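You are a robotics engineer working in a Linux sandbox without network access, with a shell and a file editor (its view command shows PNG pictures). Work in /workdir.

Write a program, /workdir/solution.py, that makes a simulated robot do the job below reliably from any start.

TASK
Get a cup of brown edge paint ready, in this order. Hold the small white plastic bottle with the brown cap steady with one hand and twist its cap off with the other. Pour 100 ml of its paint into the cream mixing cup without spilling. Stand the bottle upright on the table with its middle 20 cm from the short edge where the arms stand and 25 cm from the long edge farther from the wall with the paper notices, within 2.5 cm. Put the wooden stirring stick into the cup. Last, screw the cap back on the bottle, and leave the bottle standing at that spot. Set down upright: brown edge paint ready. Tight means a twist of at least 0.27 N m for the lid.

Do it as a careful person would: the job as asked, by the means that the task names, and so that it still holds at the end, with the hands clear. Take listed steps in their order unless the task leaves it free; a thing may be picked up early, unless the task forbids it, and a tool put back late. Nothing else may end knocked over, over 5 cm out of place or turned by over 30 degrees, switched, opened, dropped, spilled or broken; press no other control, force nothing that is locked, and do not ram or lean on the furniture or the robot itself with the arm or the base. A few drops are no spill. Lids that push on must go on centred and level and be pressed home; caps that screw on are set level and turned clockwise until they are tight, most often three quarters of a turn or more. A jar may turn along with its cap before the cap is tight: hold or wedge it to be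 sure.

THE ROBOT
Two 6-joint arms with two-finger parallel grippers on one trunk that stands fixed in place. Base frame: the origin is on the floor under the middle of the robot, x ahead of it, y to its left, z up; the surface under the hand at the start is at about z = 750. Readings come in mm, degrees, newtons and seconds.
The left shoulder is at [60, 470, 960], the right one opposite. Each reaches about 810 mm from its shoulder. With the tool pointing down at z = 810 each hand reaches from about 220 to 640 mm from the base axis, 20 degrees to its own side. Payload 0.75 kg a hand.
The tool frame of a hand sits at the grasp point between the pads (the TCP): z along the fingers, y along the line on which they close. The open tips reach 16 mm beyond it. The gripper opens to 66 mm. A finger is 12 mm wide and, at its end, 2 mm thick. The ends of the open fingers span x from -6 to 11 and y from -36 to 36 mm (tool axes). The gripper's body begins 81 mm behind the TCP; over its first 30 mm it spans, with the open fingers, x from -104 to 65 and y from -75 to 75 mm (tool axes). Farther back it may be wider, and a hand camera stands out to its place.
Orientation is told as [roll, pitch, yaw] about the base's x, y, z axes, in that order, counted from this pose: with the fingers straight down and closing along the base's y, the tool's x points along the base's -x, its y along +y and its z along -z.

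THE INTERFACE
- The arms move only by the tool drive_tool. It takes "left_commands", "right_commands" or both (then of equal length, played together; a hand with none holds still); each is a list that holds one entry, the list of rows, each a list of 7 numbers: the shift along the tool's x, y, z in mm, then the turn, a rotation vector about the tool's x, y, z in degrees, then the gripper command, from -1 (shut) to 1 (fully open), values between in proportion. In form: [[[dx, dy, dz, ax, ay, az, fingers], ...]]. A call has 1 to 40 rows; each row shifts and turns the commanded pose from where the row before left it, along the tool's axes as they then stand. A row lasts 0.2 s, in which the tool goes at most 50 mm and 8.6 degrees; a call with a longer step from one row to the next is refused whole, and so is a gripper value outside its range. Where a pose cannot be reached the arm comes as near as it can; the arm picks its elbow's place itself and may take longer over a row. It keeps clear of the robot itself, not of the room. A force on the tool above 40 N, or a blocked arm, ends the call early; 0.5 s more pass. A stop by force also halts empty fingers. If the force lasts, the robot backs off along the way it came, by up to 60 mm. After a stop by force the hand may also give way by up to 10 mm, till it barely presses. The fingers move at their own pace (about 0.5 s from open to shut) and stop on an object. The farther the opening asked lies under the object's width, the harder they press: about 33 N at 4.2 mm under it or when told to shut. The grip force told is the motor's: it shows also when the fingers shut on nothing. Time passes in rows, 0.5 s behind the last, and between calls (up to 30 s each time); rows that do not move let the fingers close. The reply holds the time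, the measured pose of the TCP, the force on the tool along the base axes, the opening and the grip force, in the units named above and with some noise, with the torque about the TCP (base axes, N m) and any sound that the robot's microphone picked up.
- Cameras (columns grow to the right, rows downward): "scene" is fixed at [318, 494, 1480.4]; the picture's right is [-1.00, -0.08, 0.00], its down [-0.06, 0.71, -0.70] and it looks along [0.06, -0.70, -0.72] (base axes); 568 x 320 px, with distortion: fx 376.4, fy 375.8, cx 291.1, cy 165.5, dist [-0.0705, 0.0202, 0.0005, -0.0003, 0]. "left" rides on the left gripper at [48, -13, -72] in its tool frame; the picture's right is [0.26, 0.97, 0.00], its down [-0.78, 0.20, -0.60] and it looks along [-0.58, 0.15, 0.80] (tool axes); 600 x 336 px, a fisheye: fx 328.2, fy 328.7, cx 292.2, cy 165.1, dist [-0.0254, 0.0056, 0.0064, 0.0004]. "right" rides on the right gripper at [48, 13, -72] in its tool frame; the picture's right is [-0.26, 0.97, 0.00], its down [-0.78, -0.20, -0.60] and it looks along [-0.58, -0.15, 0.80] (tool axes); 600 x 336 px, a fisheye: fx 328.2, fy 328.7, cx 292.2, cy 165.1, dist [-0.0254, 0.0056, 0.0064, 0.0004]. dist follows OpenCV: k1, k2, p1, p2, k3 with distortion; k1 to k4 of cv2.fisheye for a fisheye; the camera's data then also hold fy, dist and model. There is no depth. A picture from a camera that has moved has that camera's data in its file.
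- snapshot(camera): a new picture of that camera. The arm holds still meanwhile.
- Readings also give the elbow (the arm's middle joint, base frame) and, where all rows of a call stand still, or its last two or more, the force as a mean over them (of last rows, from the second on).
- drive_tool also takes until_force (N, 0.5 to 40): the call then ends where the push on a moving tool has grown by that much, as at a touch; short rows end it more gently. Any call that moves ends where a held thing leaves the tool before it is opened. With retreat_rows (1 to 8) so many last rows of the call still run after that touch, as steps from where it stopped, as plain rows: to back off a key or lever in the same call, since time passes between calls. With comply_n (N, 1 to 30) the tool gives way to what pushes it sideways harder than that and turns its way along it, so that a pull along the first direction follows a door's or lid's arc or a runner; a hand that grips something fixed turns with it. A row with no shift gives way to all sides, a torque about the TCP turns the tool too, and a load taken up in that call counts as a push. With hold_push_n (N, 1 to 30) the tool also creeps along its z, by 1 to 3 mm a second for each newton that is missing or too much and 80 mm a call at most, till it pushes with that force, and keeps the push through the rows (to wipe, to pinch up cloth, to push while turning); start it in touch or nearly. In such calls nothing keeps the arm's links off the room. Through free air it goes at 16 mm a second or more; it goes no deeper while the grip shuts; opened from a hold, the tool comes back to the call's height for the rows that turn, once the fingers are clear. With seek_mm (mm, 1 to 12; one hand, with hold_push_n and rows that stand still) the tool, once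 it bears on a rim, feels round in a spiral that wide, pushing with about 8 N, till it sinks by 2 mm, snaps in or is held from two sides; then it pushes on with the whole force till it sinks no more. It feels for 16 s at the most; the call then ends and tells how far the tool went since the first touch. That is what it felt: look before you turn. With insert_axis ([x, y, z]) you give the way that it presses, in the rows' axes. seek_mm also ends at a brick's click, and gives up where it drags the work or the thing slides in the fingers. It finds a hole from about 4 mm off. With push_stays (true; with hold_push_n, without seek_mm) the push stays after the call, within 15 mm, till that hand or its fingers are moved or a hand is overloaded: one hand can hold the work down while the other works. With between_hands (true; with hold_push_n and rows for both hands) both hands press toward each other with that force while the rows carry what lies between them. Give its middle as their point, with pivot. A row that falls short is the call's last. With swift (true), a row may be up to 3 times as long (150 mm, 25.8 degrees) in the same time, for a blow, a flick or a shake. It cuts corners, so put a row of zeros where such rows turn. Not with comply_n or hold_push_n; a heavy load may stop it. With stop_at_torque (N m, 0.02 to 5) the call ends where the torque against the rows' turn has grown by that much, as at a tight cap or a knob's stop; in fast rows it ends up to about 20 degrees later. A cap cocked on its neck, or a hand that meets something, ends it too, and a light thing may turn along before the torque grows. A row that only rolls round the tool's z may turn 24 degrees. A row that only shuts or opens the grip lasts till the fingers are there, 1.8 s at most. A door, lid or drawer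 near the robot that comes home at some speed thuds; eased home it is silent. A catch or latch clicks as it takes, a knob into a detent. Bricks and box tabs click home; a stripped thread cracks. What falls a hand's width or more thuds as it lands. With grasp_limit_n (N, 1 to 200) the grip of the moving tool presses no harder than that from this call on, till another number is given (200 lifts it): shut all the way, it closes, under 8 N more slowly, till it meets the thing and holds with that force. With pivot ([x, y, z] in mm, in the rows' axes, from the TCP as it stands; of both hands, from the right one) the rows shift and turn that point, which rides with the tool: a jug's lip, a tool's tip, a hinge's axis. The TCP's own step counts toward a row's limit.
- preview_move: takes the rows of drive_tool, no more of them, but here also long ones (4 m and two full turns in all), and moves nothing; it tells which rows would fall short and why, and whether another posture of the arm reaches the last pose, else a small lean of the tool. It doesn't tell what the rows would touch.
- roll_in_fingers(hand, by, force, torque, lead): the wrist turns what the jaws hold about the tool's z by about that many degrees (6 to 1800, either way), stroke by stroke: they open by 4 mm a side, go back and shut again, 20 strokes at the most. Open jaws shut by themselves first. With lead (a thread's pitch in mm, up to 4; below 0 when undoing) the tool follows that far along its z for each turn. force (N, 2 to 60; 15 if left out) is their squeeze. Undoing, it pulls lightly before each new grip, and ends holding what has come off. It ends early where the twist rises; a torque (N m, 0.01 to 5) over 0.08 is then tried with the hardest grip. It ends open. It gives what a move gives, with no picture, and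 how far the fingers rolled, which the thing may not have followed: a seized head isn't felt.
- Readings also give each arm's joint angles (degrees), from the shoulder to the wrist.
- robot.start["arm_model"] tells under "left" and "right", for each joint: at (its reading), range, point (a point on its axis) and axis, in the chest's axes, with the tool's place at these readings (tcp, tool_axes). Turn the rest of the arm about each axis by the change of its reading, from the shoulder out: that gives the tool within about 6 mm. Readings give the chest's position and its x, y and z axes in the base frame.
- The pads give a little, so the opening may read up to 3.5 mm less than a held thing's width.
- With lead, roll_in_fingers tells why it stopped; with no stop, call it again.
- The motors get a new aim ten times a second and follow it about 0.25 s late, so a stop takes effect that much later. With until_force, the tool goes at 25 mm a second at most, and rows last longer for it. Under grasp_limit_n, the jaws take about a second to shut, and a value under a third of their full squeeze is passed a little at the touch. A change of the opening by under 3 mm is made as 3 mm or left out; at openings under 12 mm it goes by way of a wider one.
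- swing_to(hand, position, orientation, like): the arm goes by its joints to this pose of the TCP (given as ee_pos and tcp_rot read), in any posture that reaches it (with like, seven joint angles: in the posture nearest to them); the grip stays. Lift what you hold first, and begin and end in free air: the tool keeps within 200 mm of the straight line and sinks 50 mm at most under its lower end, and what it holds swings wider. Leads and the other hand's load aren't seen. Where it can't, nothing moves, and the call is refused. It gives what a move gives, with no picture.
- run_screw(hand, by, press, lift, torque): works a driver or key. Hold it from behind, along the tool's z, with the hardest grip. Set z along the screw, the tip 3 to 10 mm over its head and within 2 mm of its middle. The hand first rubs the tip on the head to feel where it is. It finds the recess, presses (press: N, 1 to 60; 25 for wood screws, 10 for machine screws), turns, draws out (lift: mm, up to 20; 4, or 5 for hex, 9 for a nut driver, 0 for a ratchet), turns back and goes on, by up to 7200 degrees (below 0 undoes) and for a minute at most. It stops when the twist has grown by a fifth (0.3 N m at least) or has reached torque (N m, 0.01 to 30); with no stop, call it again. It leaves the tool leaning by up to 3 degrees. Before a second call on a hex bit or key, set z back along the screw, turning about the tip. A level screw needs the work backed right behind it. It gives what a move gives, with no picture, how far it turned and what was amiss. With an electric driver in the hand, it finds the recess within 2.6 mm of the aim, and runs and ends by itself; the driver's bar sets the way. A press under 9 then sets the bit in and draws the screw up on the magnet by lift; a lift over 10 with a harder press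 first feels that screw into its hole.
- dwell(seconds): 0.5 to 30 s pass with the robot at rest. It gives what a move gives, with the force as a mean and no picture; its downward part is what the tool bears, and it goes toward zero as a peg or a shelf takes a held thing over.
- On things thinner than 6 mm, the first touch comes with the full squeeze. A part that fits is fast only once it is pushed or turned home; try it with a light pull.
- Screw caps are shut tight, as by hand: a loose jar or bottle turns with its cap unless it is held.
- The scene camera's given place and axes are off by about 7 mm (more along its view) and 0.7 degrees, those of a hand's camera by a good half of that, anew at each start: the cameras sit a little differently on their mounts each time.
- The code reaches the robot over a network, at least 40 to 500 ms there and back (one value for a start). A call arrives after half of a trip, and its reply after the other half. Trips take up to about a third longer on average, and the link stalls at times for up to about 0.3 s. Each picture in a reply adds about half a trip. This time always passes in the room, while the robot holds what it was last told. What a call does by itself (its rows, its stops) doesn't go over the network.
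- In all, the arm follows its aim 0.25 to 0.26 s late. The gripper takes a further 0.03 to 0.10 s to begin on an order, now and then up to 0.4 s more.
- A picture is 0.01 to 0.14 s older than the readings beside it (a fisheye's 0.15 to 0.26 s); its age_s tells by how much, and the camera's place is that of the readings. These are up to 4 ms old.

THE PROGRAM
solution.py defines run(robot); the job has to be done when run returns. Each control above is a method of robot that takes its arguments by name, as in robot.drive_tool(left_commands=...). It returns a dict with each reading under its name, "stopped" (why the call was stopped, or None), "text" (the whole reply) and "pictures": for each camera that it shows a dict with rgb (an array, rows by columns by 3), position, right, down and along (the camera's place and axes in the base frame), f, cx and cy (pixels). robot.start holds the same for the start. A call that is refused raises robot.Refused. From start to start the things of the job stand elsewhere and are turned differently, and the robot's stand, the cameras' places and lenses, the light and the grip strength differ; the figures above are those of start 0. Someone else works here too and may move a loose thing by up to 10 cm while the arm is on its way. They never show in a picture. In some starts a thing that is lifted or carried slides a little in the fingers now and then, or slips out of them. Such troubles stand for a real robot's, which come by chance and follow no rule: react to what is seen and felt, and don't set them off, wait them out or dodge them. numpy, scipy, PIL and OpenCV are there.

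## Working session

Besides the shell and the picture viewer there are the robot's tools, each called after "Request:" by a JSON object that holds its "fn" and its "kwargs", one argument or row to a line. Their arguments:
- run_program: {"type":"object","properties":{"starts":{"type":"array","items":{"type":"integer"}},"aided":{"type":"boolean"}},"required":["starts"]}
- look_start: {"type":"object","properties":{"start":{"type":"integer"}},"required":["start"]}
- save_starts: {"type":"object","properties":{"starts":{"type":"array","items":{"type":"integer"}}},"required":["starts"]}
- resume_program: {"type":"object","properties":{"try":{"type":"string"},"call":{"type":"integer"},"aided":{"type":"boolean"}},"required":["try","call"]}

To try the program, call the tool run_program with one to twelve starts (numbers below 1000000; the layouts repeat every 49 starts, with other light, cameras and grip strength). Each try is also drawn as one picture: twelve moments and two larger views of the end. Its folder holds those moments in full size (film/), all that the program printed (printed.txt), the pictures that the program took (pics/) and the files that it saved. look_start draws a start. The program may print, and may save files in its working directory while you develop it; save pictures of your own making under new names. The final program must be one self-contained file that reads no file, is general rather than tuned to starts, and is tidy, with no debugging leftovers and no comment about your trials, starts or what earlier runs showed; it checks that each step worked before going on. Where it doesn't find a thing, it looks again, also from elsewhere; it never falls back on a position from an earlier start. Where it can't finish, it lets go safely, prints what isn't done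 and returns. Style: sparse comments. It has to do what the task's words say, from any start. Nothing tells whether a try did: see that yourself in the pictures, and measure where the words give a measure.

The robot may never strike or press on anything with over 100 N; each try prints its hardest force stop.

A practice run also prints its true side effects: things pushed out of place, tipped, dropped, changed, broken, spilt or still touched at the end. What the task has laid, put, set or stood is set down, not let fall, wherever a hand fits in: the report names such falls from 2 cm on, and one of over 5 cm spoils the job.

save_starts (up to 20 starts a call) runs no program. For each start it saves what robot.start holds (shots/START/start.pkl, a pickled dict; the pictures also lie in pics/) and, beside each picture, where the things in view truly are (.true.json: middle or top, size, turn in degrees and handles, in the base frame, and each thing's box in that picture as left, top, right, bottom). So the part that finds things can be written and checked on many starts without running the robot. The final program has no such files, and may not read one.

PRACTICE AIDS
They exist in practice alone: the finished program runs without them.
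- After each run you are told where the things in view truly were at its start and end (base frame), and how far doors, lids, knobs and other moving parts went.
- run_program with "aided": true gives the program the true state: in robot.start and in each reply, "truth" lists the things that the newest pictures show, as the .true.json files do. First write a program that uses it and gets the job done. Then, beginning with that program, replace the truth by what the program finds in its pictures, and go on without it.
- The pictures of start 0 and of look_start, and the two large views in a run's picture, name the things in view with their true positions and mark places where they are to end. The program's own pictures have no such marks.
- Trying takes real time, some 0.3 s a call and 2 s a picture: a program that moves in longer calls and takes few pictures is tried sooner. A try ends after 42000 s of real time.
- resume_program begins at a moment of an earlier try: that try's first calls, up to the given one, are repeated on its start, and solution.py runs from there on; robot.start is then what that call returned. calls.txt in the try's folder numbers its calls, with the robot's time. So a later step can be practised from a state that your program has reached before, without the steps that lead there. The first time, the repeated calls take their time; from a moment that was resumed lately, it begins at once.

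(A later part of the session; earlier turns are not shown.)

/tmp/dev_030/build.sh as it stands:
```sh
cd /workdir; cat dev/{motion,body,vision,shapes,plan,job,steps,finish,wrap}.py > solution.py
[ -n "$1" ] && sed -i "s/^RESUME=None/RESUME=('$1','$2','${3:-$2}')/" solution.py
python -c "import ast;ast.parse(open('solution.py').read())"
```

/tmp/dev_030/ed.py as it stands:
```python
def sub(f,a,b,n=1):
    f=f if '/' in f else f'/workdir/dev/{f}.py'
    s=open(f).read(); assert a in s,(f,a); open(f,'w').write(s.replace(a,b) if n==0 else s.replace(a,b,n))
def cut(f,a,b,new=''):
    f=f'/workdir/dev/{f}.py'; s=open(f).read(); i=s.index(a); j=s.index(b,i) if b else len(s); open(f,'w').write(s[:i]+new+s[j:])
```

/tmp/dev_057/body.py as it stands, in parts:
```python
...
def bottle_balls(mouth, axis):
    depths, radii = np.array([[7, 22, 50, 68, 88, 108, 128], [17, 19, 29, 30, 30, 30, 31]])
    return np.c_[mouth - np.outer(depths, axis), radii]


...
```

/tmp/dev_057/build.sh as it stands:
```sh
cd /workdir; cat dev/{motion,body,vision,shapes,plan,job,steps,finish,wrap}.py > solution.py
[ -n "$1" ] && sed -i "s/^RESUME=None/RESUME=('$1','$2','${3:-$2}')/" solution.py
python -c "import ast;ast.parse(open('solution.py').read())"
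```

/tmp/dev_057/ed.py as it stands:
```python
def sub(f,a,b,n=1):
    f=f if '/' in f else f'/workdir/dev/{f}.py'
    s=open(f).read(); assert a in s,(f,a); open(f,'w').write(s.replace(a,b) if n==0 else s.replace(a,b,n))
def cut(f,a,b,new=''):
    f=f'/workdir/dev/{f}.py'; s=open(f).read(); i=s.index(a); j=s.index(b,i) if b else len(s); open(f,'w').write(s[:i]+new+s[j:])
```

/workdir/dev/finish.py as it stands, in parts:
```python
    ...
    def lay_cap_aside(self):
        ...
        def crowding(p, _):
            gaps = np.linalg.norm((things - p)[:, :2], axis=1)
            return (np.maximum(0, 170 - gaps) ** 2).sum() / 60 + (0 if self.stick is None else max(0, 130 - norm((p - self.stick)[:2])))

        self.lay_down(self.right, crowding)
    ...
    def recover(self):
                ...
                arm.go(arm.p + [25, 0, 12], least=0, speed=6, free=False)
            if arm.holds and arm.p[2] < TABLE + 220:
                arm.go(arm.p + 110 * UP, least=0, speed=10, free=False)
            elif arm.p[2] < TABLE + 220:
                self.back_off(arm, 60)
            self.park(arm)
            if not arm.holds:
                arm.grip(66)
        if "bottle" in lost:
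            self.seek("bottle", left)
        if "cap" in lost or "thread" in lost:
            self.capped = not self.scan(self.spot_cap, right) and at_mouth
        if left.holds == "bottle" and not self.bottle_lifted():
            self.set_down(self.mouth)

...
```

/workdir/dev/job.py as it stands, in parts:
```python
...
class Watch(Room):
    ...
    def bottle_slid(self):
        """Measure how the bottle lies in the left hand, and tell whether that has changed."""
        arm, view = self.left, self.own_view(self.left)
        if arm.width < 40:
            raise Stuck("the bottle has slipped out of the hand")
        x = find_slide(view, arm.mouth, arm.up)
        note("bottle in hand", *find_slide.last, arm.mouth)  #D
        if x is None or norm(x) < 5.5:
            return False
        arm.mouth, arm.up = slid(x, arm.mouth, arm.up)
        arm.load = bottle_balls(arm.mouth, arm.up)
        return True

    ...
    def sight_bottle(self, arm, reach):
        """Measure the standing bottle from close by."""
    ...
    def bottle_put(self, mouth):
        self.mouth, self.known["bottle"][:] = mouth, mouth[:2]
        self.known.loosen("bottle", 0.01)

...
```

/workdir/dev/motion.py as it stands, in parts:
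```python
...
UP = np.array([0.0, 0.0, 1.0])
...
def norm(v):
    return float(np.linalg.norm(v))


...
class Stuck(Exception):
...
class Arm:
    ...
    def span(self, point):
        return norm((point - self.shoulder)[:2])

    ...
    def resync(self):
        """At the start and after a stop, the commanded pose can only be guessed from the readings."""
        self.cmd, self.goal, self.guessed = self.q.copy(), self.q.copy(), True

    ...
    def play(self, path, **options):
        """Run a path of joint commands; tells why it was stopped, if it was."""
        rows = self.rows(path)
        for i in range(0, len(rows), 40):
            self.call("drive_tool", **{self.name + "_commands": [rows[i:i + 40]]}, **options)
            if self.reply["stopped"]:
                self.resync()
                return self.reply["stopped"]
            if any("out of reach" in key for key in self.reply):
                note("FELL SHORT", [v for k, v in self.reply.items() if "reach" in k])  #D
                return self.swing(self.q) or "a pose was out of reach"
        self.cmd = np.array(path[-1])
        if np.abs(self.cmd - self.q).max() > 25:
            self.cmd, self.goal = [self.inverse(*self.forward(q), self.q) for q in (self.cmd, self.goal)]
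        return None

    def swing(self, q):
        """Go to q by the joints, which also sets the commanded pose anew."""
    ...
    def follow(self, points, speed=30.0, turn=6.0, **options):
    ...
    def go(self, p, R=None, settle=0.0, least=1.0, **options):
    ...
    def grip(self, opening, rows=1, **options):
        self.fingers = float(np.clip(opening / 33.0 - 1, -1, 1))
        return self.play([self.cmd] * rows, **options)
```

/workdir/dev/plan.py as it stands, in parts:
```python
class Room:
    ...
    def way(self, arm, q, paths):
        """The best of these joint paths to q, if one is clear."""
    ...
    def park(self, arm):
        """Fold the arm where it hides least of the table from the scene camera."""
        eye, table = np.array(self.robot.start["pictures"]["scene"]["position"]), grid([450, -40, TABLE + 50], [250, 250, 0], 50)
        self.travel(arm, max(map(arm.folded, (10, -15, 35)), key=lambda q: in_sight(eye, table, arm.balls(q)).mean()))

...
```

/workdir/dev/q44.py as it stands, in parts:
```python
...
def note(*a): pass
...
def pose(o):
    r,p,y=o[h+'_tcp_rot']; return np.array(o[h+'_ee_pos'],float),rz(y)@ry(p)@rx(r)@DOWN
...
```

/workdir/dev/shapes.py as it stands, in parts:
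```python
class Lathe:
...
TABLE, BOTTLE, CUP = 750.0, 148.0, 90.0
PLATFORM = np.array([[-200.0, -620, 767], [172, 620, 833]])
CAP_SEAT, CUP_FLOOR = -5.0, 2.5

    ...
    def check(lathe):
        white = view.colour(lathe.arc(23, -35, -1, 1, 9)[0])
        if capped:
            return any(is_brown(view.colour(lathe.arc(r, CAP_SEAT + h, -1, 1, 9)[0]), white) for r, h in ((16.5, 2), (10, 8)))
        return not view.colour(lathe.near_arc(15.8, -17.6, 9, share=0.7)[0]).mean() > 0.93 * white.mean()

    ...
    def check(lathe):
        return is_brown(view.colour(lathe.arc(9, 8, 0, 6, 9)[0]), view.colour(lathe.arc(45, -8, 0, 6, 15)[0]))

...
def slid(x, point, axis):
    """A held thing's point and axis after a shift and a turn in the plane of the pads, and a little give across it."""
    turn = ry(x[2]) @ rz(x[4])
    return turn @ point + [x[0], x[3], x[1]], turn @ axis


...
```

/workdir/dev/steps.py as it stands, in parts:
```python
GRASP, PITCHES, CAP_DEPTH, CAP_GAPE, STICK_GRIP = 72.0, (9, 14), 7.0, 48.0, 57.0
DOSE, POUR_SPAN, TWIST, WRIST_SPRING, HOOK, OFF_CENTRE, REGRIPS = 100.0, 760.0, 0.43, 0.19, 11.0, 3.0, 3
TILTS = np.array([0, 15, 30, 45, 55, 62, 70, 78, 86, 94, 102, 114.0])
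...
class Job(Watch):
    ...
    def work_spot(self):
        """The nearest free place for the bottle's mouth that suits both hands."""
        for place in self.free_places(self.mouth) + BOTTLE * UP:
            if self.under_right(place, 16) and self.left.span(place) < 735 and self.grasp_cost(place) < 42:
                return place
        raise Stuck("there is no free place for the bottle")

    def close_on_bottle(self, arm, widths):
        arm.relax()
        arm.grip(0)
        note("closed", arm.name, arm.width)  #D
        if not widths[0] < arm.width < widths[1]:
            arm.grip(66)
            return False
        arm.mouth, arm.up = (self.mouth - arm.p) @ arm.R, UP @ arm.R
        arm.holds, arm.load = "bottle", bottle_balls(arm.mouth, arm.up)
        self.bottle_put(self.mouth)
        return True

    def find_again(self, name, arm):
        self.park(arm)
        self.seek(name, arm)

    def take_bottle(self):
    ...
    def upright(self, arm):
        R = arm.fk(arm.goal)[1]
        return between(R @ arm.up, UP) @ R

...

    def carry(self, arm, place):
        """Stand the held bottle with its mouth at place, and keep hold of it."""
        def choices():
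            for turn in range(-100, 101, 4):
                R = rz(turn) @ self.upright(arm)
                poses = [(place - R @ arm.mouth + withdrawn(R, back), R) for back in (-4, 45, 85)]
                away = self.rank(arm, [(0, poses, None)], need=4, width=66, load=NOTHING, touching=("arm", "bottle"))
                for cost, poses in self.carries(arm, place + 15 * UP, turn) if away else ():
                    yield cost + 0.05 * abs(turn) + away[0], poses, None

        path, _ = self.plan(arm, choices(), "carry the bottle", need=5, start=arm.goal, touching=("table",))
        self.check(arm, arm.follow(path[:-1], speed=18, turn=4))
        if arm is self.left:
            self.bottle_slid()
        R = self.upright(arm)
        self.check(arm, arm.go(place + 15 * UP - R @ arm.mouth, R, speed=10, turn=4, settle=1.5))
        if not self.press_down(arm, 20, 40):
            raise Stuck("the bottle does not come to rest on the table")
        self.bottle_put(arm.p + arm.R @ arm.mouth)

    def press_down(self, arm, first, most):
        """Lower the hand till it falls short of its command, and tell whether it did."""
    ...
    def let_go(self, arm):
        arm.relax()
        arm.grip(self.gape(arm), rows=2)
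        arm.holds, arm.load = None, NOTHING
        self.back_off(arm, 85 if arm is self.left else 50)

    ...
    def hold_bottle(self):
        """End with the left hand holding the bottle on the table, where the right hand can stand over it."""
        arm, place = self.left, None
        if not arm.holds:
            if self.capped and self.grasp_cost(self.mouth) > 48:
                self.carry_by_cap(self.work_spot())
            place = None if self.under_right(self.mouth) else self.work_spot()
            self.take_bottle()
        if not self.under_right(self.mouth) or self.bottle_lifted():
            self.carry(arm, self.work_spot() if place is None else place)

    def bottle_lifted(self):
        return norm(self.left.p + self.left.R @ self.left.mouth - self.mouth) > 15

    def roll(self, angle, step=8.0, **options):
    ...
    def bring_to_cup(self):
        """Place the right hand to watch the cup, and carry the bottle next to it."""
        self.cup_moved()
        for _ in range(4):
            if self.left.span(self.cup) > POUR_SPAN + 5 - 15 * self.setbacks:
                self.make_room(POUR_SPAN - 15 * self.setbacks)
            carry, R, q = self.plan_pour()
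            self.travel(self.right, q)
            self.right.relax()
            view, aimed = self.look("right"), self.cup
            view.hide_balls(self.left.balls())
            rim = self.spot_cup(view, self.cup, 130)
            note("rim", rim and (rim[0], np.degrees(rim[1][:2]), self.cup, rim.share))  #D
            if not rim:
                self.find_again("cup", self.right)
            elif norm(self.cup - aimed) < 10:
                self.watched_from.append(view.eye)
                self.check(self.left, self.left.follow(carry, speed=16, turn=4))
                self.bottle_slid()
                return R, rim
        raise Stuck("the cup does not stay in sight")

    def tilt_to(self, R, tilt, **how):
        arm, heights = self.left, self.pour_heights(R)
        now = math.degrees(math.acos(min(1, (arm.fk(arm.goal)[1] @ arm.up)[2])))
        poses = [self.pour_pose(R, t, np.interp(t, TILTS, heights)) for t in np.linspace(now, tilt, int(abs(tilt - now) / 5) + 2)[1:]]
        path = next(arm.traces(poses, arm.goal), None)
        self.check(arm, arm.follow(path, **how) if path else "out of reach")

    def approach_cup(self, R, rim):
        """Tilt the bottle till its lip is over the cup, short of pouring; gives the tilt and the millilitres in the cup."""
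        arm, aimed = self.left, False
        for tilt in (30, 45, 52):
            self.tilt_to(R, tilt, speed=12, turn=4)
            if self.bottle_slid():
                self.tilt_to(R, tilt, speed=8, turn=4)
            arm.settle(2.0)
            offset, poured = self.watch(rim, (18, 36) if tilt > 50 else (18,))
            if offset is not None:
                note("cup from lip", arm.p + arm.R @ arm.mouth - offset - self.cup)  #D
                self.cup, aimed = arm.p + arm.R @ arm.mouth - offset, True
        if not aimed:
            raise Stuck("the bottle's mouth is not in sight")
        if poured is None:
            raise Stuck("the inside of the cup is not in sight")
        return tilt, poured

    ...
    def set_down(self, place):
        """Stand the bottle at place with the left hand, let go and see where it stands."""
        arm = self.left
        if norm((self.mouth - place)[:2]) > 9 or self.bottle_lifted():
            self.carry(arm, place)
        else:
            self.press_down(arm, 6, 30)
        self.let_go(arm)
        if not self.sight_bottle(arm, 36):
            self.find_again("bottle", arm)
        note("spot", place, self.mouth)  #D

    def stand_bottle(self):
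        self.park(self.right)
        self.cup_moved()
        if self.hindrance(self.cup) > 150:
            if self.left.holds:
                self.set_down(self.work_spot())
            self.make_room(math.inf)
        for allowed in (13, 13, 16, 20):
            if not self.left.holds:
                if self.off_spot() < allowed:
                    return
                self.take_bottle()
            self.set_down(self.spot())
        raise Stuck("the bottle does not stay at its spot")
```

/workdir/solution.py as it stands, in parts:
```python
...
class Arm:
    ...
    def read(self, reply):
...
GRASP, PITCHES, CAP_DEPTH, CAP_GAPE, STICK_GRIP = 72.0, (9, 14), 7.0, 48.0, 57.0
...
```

```bash
cd /workdir; grep -n "guessed" dev/*.py | grep -v "^dev/q"; sed -n '/def check/,/def park/p' dev/plan.py | head -120; sed -n '/def park/,$p' dev/plan.py | head -40;  python - <<'EOF'
import pickle,numpy as np
L=pickle.load(open('runs/065_start29416/log.pkl','rb'))
for n in range(247,259):
    name,k,o=L[n]
    if name!='snapshot': print(n,[a for a in k],o['left_joint angles'],o['left_ee_pos'],o['left_torque'],o['right_joint angles'][-1],o['right_torque'])
print(L[249][2]['text'][:900])
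EOF
```

```text
dev/motion.py:184:        """At the start and after a stop, the commanded pose can only be guessed from the readings."""
dev/motion.py:185:        self.cmd, self.goal, self.guessed = self.q.copy(), self.q.copy(), True
dev/motion.py:226:        self.cmd, self.goal, self.guessed = command, q, False
dev/plan.py:79:        if arm.guessed:
    def check(self, arm, stopped):
        if stopped:
            raise Stuck(f"the {arm.name} hand was stopped: {stopped}")

    def park(self, arm):
    def park(self, arm):
        """Fold the arm where it hides least of the table from the scene camera."""
        eye, table = np.array(self.robot.start["pictures"]["scene"]["position"]), grid([450, -40, TABLE + 50], [250, 250, 0], 50)
        self.travel(arm, max(map(arm.folded, (10, -15, 35)), key=lambda q: in_sight(eye, table, arm.balls(q)).mean()))

    def viewpoints(self, arm, target, distances, rises, azimuths, spots=((0, -0.17),)):
        """Tool poses from which the hand's camera has the target at one of those spots of its picture."""
        eye, axes = arm.camera
        for spot, distance, rise, azimuth in itertools.product(spots, distances, rises, azimuths):
            ray, back = unit([*spot, 1]) @ axes, rz(azimuth) @ ry(-rise)[:, 0]
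            first = between(ray, -back)
            for spin in range(0, 360, 20):
                R = rot(spin * back) @ first
                if R[2, 2] < -0.15:
                    yield target + distance * back - R @ eye, R
248 ['right_commands'] [58.0, 58.4, 0.0, 64.9, 23.9, -20.4, -24.5] [469.9, -133.2, 851.8] [-0.11, 0.01, 0.05] 130.2 [-0.33, 0.33, 0.01]
249 ['right_commands'] [58.3, 58.6, 0.0, 65.0, 23.7, -20.6, -31.5] [466.7, -134.7, 849.3] [0.17, -0.14, -0.1] 18.3 [-0.37, 0.47, 0.06]
250 ['right_commands'] [58.3, 58.6, 0.0, 65.0, 23.8, -20.6, -31.5] [466.8, -134.5, 849.3] [0.37, 0.1, -0.25] 18.6 [0.16, -0.05, 0.08]
251 ['right_commands'] [58.3, 58.6, 0.0, 65.0, 23.8, -20.6, -31.5] [467.0, -134.5, 849.7] [0.43, 0.13, -0.21] 18.8 [0.12, -0.09, 0.07]
252 ['right_commands'] [58.3, 58.6, 0.0, 65.0, 23.9, -20.6, -31.2] [467.3, -134.2, 849.3] [-0.12, -0.28, 0.04] 19.1 [-0.09, 0.1, 0.02]
253 ['right_commands'] [58.0, 58.6, 0.0, 65.1, 24.1, -20.6, -30.6] [470.1, -132.0, 848.1] [-0.45, -0.16, -0.06] 160.0 [-0.02, 0.38, 0.12]
254 ['right_commands'] [58.0, 58.6, 0.0, 65.2, 24.1, -20.6, -30.8] [469.9, -131.9, 847.8] [-0.29, -0.07, 0.0] 160.5 [-0.04, 0.52, 0.06]
255 ['right_commands'] [57.9, 58.7, 0.0, 65.1, 24.2, -20.5, -31.0] [471.3, -130.9, 847.3] [-0.2, -0.21, 0.06] -157.3 [0.25, -0.38, -0.04]
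256 ['right_commands'] [57.8, 58.7, 0.0, 65.1, 24.2, -20.5, -31.0] [471.4, -130.8, 847.2] [-0.18, -0.21, 0.02] -165.0 [-0.01, 0.14, -0.04]
257 ['right_commands'] [57.9, 58.7, 0.0, 65.1, 24.2, -20.5, -31.0] [471.0, -131.2, 847.2] [-0.18, -0.13, 0.05] -164.4 [-0.23, 0.34, 0.07]
258 ['right_commands'] [58.0, 58.7, 0.0, 65.1, 24.2, -20.5, -30.9] [470.2, -131.5, 847.3] [-0.26, -0.09, 0.13] -164.4 [0.23, -0.42, -0.04]
clock: 364.9
left_ee_pos: [466.7, -134.7, 849.3]
left_tcp_rot: [37.0, -71.8, -88.3]
left_ft_force: [1.4, -1.1, -1.4]
left_torque: [0.17, -0.14, -0.1]
left_grip_width: 50.3
left_gripper_force: 33.0
left_joint angles: [58.3, 58.6, 0.0, 65.0, 23.7, -20.6, -31.5]
left_elbow: [211.0, 226.0, 1065.1]
right_ee_pos: [466.4, -127.5, 908.4]
right_tcp_rot: [3.4, 3.1, 19.7]
right_ft_force: [2.0, 1.2, 0.7]
right_torque: [-0.37, 0.47, 0.06]
right_grip_width: 32.4
right_gripper_force: 33.0
right_joint angles: [38.5, 40.6, 0.0, 57.4, 4.3, 83.9, 18.3]
right_elbow: [247.8, -319.9, 1148.9]
right joints allow a turn about the tool's z of: [150.0, -190.0]
chest position: [-0.0, -0.1, 960.0]
chest axes: [[1.0, 0.0, 0.0], [0.0, 1.0, 0.0], [0.0, 0.0, 1.0]]
stops so far: 1
stopped in row 18 (right hand): the arm was blocked (hand on the other arm); the commanded pose is now the measured one
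```

```bash
cd /workdir; grep -n "self.setbacks\|self.poured" dev/job.py dev/plan.py; sed -n '/def bottle_put/,/^$/p' dev/*.py | head -12; sed -n 70,95p dev/plan.py; cat dev/mock.py | head -60; cat dev/mockall.sh
```

```text
dev/job.py:53:        self.poured, self.tightness, self.faults, self.watched_from = 0.0, 0.0, [], []
dev/plan.py:11:        self.setbacks, self.dice = 0, np.random.default_rng(0)
dev/plan.py:38:        need, whim = need * (1 - 0.2 * self.setbacks), lambda: 5 * self.setbacks * self.dice.uniform(-1, 1)
    def bottle_put(self, mouth):
        self.mouth, self.known["bottle"][:] = mouth, mouth[:2]
        self.known.loosen("bottle", 0.01)

            wanted = np.minimum(45, np.min([end + 0.25 * np.linalg.norm(places - arm.fk(at)[0], axis=1)
                                            for end, at in zip(ends, (arm.goal, q))], 0))
            gaps = np.array([self.gap(arm, step, other) for step in steps])
            cost = length + 6 * max((wanted - gaps).max(), 0)
            if gaps.min() > min(12, min(ends) - 4) and (not best or cost < best[0]):
                best = cost, path

    def travel(self, arm, q):
        if arm.guessed:
            arm.swing(arm.goal)
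        home = arm.folded(-15)
        roundabout = (a + b[1:] for a, b in itertools.product(list(arm.detours(arm.goal, home))[::4], list(arm.detours(home, q))[::3]))
        path = self.way(arm, q, arm.detours(arm.goal, q)) or self.way(arm, q, roundabout)
        if not path:
            raise Stuck(f"the {arm.name} hand finds no clear way")
        self.check(arm, arm.follow(path[1:], speed=36, turn=8))

    def check(self, arm, stopped):
        if stopped:
            raise Stuck(f"the {arm.name} hand was stopped: {stopped}")

    def park(self, arm):
        """Fold the arm where it hides least of the table from the scene camera."""
        eye, table = np.array(self.robot.start["pictures"]["scene"]["position"]), grid([450, -40, TABLE + 50], [250, 250, 0], 50)
        self.travel(arm, max(map(arm.folded, (10, -15, 35)), key=lambda q: in_sight(eye, table, arm.balls(q)).mean()))
PARTS=['motion','body','vision','shapes','plan','job','steps','finish']; exec(open('/workdir/dev/env.py').read())
import time,traceback
NOTES=[]
def note(*a): NOTES.append(a)
class Fake:
    def __init__(s,n): s.start=start(n); s.T=truth(n)
def put(self,q): self.q=np.array(q,float); self.p,self.R=self.fk(self.q)
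def fplay(self,path,**o): self.cmd=np.array(path[-1]); put(self,self.goal)
Arm.play=fplay
def ffollow(self,points,**o):
    self.goal=np.array(points[-1],float); self.cmd=self.goal.copy(); put(self,self.goal)
    low=0
    if self.holds=='bottle' and (self.R@self.up)[2]>.99: low=898-(self.p+self.R@self.mouth)[2]
    elif self.p[2]<790: low=max(750-(self.p+self.R@[x,0,16.5])[2] for x in(-2,8))
    if low>0: put(self,self.inverse(self.p+low*UP,self.R,self.q+self.offset)-self.offset)
Arm.swing=lambda s,q:None; Arm.follow=ffollow; Arm.call=lambda *a,**k:None; Arm.settle=lambda *a,**k:None
def frelax(s): s.goal=s.q.copy()
Arm.relax=frelax
def fgrip(s,o,**k): s.fingers=o/33-1; s.width=o if o else (13 if s.width<33 and s.p[2]<800 else 31.9 if s.name=='right' else 51)
Arm.grip=fgrip
find_stick.share=0,0
class M(Job):
    def look(s,camera):
        v=View(s.robot.start['pictures'][camera],camera)
        if camera!='scene': a=s.arms[camera]; v.eye=a.p+a.R@a.camera[0]
        return v
    def spot_bottle(s,*a): s.mouth=s.mouth if s.mouth is not None else s.m0.copy(); return True
    def spot_cup(s,*a): s.cup=s.c0.copy() if s.cup is None else s.cup; return Sighting(s.cup,UP,1,None)
    def spot_stick(s,*a): s.stick=s.s0.copy(); return True
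    def spot_cap(s,*a): return True
    def bottle_slid(s): return False
    def let_go(s,arm):
        if arm.holds=='stick': s.s0=np.r_[(arm.p+arm.R@(arm.tip-75*arm.along))[:2],bearing(arm.R@arm.along)]; note('plan','c FETCH',0,0,0)
        Job.let_go(s,arm)
    def sight_bottle(s,arm,reach): return True
    def held_cap(s): return None
    def rake(s,arm,path,draw):
        note('plan','the RAKE'+arm.name[0],0,0,0); s.travel(arm,path[0]); arm.follow(path); s.s0=s.s0-draw*(1-12/norm(draw))
    def shift_cup(s,arm,path,shift): s.travel(arm,path[0]); arm.follow(path); s.cup=s.cup+shift
    def sight_handle(s,v): return True
    def cup_moved(s,v=None):
        if getattr(s,'late',None) is not None and not s.capped: s.cup,s.late=s.late,None; return True
        return False
    def tighten(s): s.right.follow([s.right.goal+[0,0,0,0,0,260]]); return True
    def find_table(s):
        c=np.r_[s.t0[:2],750]; h=s.t0[2]
        for corner,heading,distance in((np.array([230,130,750.]),0,330),(c,h,210)):
            poses=s.viewpoints(s.left, corner + rz(heading) @ [25, -35, 0], [distance], [89], [0], ((0, -0.17), (0, 0.1)))
            s.peer(s.left, poses, corner_outline([*corner[:2], heading, heading])[0])
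        s.known['table'][:]=s.t0
    def pour(s):
        R,rim=s.bring_to_cup(); [s.tilt_to(R,t) for t in(50,100,0)]
def setup(n,seed=0,moved=0):
    r=Fake(n); j=M(r); T=r.T; rng=np.random.default_rng(seed*100+n)
    j.jit=rng.normal(0,3,(3,3))*[1,1,0]*(seed>0)+0.
    if seed:
        for a in j.arms.values(): a.offset=rng.normal(0,1,6)*Estimate.HAND[:6]; put(a,a.q)
    j.m0=np.r_[T['brown paint bottle']['centre'][:2],898.]+j.jit[0]; j.c0=np.r_[T['mixing cup']['centre'][:2],840.]+j.jit[1]
    t=T.get('steel table',dict(top=[880,-170,750],yaw=-90)); h=t['yaw']+90; c=np.array(t['top'])+rz(h)@[-630,380,0]; j.t0=np.r_[c[:2],h]
    t=T['stirring stick']; j.s0=np.r_[t['centre'][:2],t['yaw']]+j.jit[2]*[1,1,.5]; j.known['table'][:]=j.t0
# usage: mockall.sh "seeds" [moved]
cd /workdir; export OMP_NUM_THREADS=1
for s in $1; do python dev/mock.py "range(0,49,2)" $s $2 > /tmp/m_${s}_0.txt & python dev/mock.py "range(1,49,2)" $s $2 > /tmp/m_${s}_1.txt; wait; echo seed $s; cat /tmp/m_${s}_?.txt | awk '/^[a-z_]+: /{if(!m)m=$0; n++; next} {if(n||/FAIL/) print substr($0,1,150), "<<", n, m; n=0; m=""}'; done
```

```bash
cd /workdir; python - <<'EOF'
import sys; sys.path.insert(0,'dev')
from ed import *
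sub('motion','''            if self.reply["stopped"]:
                self.resync()
                return self.reply["stopped"]
            if any(''','''            stopped = self.reply["stopped"]
            if stopped:
                self.resync()
                # A blocked arm also upsets the other one's commanded pose.
                if "blocked" in stopped:
                    self.other.swing(self.other.q)
                return stopped
            if any(''')
sub('job','''        self.poured, self.tightness, self.faults, self.watched_from = 0.0, 0.0, [], []''','''        self.poured, self.tightness, self.slide, self.faults, self.watched_from = 0.0, 0.0, 0.0, [], []''')
sub('job','''        if arm.width < 40:
            raise Stuck("the bottle has slipped out of the hand")
''','''        if arm.width < ON_BODY:
            raise Stuck("the bottle has slipped through the fingers")
''')
sub('job','''        arm.mouth, arm.up = slid(x, arm.mouth, arm.up)
''','''        self.slide += norm(x)
        arm.mouth, arm.up = slid(x, arm.mouth, arm.up)
''')
sub('shapes','CAP_SEAT, CUP_FLOOR = -5.0, 2.5','CAP_SEAT, CUP_FLOOR, ON_BODY = -5.0, 2.5, 44.0')
sub('steps','OFF_CENTRE, REGRIPS = 100.0, 760.0, 0.43, 0.19, 11.0, 3.0, 3','OFF_CENTRE, REGRIPS, LONG_SLIDE = 100.0, 760.0, 0.43, 0.19, 11.0, 3.0, 3, 12.0')
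sub('steps','''        arm.holds, arm.load = "bottle", bottle_balls(arm.mouth, arm.up)
        self.bottle_put''','''        arm.holds, arm.load, self.slide = "bottle", bottle_balls(arm.mouth, arm.up), 0.0
        self.bottle_put''')
sub('steps','''    def carry(self, arm, place):''','''    def check_grip(self):
        """Tell whether the bottle has slid in the left hand; a long slide calls for a new grip."""
        moved = self.bottle_slid()
        if moved and self.slide > LONG_SLIDE and self.setbacks < 3:
            raise Stuck("the bottle has slid in the hand")
        return moved

    def haul(self, arm, path):
        """Lift the bottle, see that it has come along, and take it the rest of the way."""
        self.check(arm, arm.follow(path[:1], speed=17, turn=4))
        if arm is self.left:
            self.check_grip()
        self.check(arm, arm.follow(path[1:], speed=17, turn=4))

    def carry(self, arm, place):''')
sub('steps','''        self.check(arm, arm.follow(path[:-1], speed=18, turn=4))
        if arm is self.left:
            self.bottle_slid()
''','''        self.haul(arm, path[:-1])
        if arm is self.left:
            self.bottle_slid()
''')
sub('steps','''            self.carry(arm, self.work_spot() if place is None else place)
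''','''            self.carry(arm, self.work_spot() if place is None else place)
            if self.slide > LONG_SLIDE:
                self.release_bottle()
                self.take_bottle()
''')
sub('steps','''                self.check(self.left, self.left.follow(carry, speed=16, turn=4))
                self.bottle_slid()
''','''                self.haul(self.left, carry)
                self.check_grip()
''')
sub('steps','''            if self.bottle_slid():
                self.tilt_to(R, tilt, speed=8''','''            if self.check_grip():
                self.tilt_to(R, tilt, speed=8''')
sub('steps','''            self.press_down(arm, 6, 30)
        self.let_go(arm)
        if not self.sight_bottle(arm, 36):
            self.find_again("bottle", arm)
        note("spot", place, self.mouth)  #D

    def stand_bottle(self):
        self.park(self.right)
''','''            self.press_down(arm, 6, 30)
        self.release_bottle()
        note("spot", place, self.mouth)  #D

    def release_bottle(self):
        self.let_go(self.left)
        if not self.sight_bottle(self.left, 36):
            self.find_again("bottle", self.left)

    def mend_grip(self):
        """Stand a bottle that has slid far in the left hand on the table by the shortest way, and let go of it."""
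        arm = self.left
        if arm.holds != "bottle" or (self.slide <= LONG_SLIDE and arm.width >= ON_BODY):
            return
        foot, R = arm.p + arm.R @ (arm.mouth - BOTTLE * arm.up), self.upright(arm)
        note("mend", foot, arm.width, self.slide)  #D
        self.bottle_put(np.r_[foot[:2], TABLE + BOTTLE])
        if arm.width >= ON_BODY:
            if foot[2] > TABLE + 15:
                return self.set_down(self.work_spot())
            arm.go(foot + BOTTLE * UP - R @ arm.mouth, R, least=0, speed=4, turn=2, free=False)
        self.press_down(arm, 6, 130)
        self.release_bottle()

    def stand_bottle(self):
        self.park(self.right)
        self.mend_grip()
''')
sub('finish','''        if "bottle" in lost:
''','''        self.mend_grip()
        if "bottle" in lost:
''')
sub('finish','''            return (np.maximum(0, 170 - gaps) ** 2).sum() / 60 + (0 if self.stick is None else max(0, 130 - norm((p - self.stick)[:2])))
''','''            near_stick = 0 if self.stick is None else max(0, 130 - norm((p - self.stick)[:2]))
            return (np.maximum(0, 170 - gaps) ** 2).sum() / 60 + near_stick + 3 * max(0, self.right.span(p) - 535)
''')
EOF
sed -n '/def pour(self)/,/def off_spot/p' dev/steps.py; sed -n '/def leave/,/def recover/p' dev/finish.py; sed -n '/def make_room/,/def hold_bottle/p' dev/steps.py; sed -n '/def seek/,/^$/p' dev/job.py;  sed -n '/def sight_bottle/,/^$/p' dev/job.py; sed -n '/def gape/,/^$/p' dev/*.py
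```

```text
    def pour(self):
        if not self.left.holds:
            self.take_bottle()
        R, rim = self.bring_to_cup()
        try:
            tilt, poured = self.approach_cup(R, rim)
            for _ in range(4):
                tilt, poured = self.dose(R, rim, tilt, poured)
                self.tilt_to(R, max(tilt - 22, 50), speed=25, turn=8)
                self.left.call("dwell", seconds=3)
                seen = [ml for ml in (self.watch(rim)[1] for _ in range(3)) if ml is not None]
                note("poured", seen)  #D
                if not seen:
                    raise Stuck("the paint in the cup is not in sight")
                poured = np.median(seen)
                if poured > DOSE - 4 or tilt >= TILTS[-1]:
                    break
                tilt -= 3
                self.tilt_to(R, tilt, speed=12, turn=4)
        finally:
            self.tilt_to(R, 0, speed=14, turn=4)
        self.poured = poured
        self.bottle_slid()
        if poured < DOSE - 7 and tilt < TILTS[-1]:
            raise Stuck("too little paint has run")
        if abs(poured - DOSE) > 10:
            self.faults.append(f"the cup holds about {poured:.0f} ml instead of {DOSE:.0f}")

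    def off_spot(self):
    def leave(self):
        left, right = self.left, self.right
        if right.holds:
            self.let_go(right)
        self.park(right)
        if left.holds:
            self.set_down(self.spot())
        self.park(left)
        for allowed in (12, 15, 20):
            if self.off_spot() < allowed:
                return
            self.carry_by_cap(self.spot())
        raise Stuck("the bottle does not stay at its spot")

    def recover(self):
    def make_room(self, span=POUR_SPAN):
        """Shift the cup, by less than 5 cm if that will do, where it bars the way to the bottle's spot or stands too far to pour into."""
        for _ in range(4):
            if self.hindrance(self.cup, span) < (64 if norm(self.cup - self.cup_home) < 15 else 150):
                return
            if self.left.holds and self.right.holds:
                self.lay_cap_aside()
            arms = [arm for arm in self.arms.values() if not arm.holds]
            self.seek("stick", arms[0])
            plans = [(self.rank(arm, self.cup_shifts(arm, span), width=26, touching=("cup",)), arm) for arm in arms]
            best, arm = min(plans, key=lambda plan: plan[0][0] if plan[0] else math.inf)
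            if not best:
                return
            note("cup shift", arm.name, round(best[0]), self.cup, best[2])  #D
            self.shift_cup(arm, *best[1:])
            self.find_again("cup", arm)

    def hold_bottle(self):
    def seek(self, name, arm):
        if not self.scan(getattr(self, "spot_" + name), arm):
            raise Stuck(f"the {name} is not to be found")

    def sight_bottle(self, arm, reach):
        """Measure the standing bottle from close by."""
        view = self.look(arm.name)
        for half, high, step in ((min(reach, 10), 4, 2), (min(reach, 36), 9, 3), (reach, 5, 5))[:1 + (reach > 10) + (reach > 36)]:
            found = find_bottle(view, grid(self.mouth, [half, half, high], step), step, self.capped)
            if found and (found.share > 0.65 or half == reach):
                break
        found = found and self.learn_round(view, "bottle", found)
        if found:
            self.mouth = found.place
            note("sight", arm.name, self.mouth, np.degrees(found[1][:2]), round(found.share, 2), "tool", (found[0] - arm.p) @ arm.R, "dq", arm.offset.round(1))  #D
        return bool(found)

    def gape(self, arm):
        """How wide to open; over the hand that holds the bottle, wide open fingers would brush its motor."""
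        return CAP_GAPE if arm.other.holds == "bottle" else 66
```

```bash
cd /workdir; python - <<'EOF'
import sys; sys.path.insert(0,'dev')
from ed import *
sub('steps','''        self.poured = poured
        self.bottle_slid()
''','''        self.poured = poured
''')
sub('steps','''        self.park(self.right)
        self.mend_grip()
''','''        self.park(self.right)
        if self.left.holds:
            self.bottle_slid()
        self.mend_grip()
''')
sub('steps','''        self.press_down(arm, 6, 130)
''','''        self.press_down(arm, 6, max(6, round(arm.p[2] + GRASP - self.mouth[2])))
''')
EOF
bash dev/build.sh; python -c "import ast;ast.parse(open('solution.py').read())"; time bash dev/mockall.sh "1"
```

```text
seed 1
real	2m19.296s
user	4m26.102s
sys	0m2.250s
```

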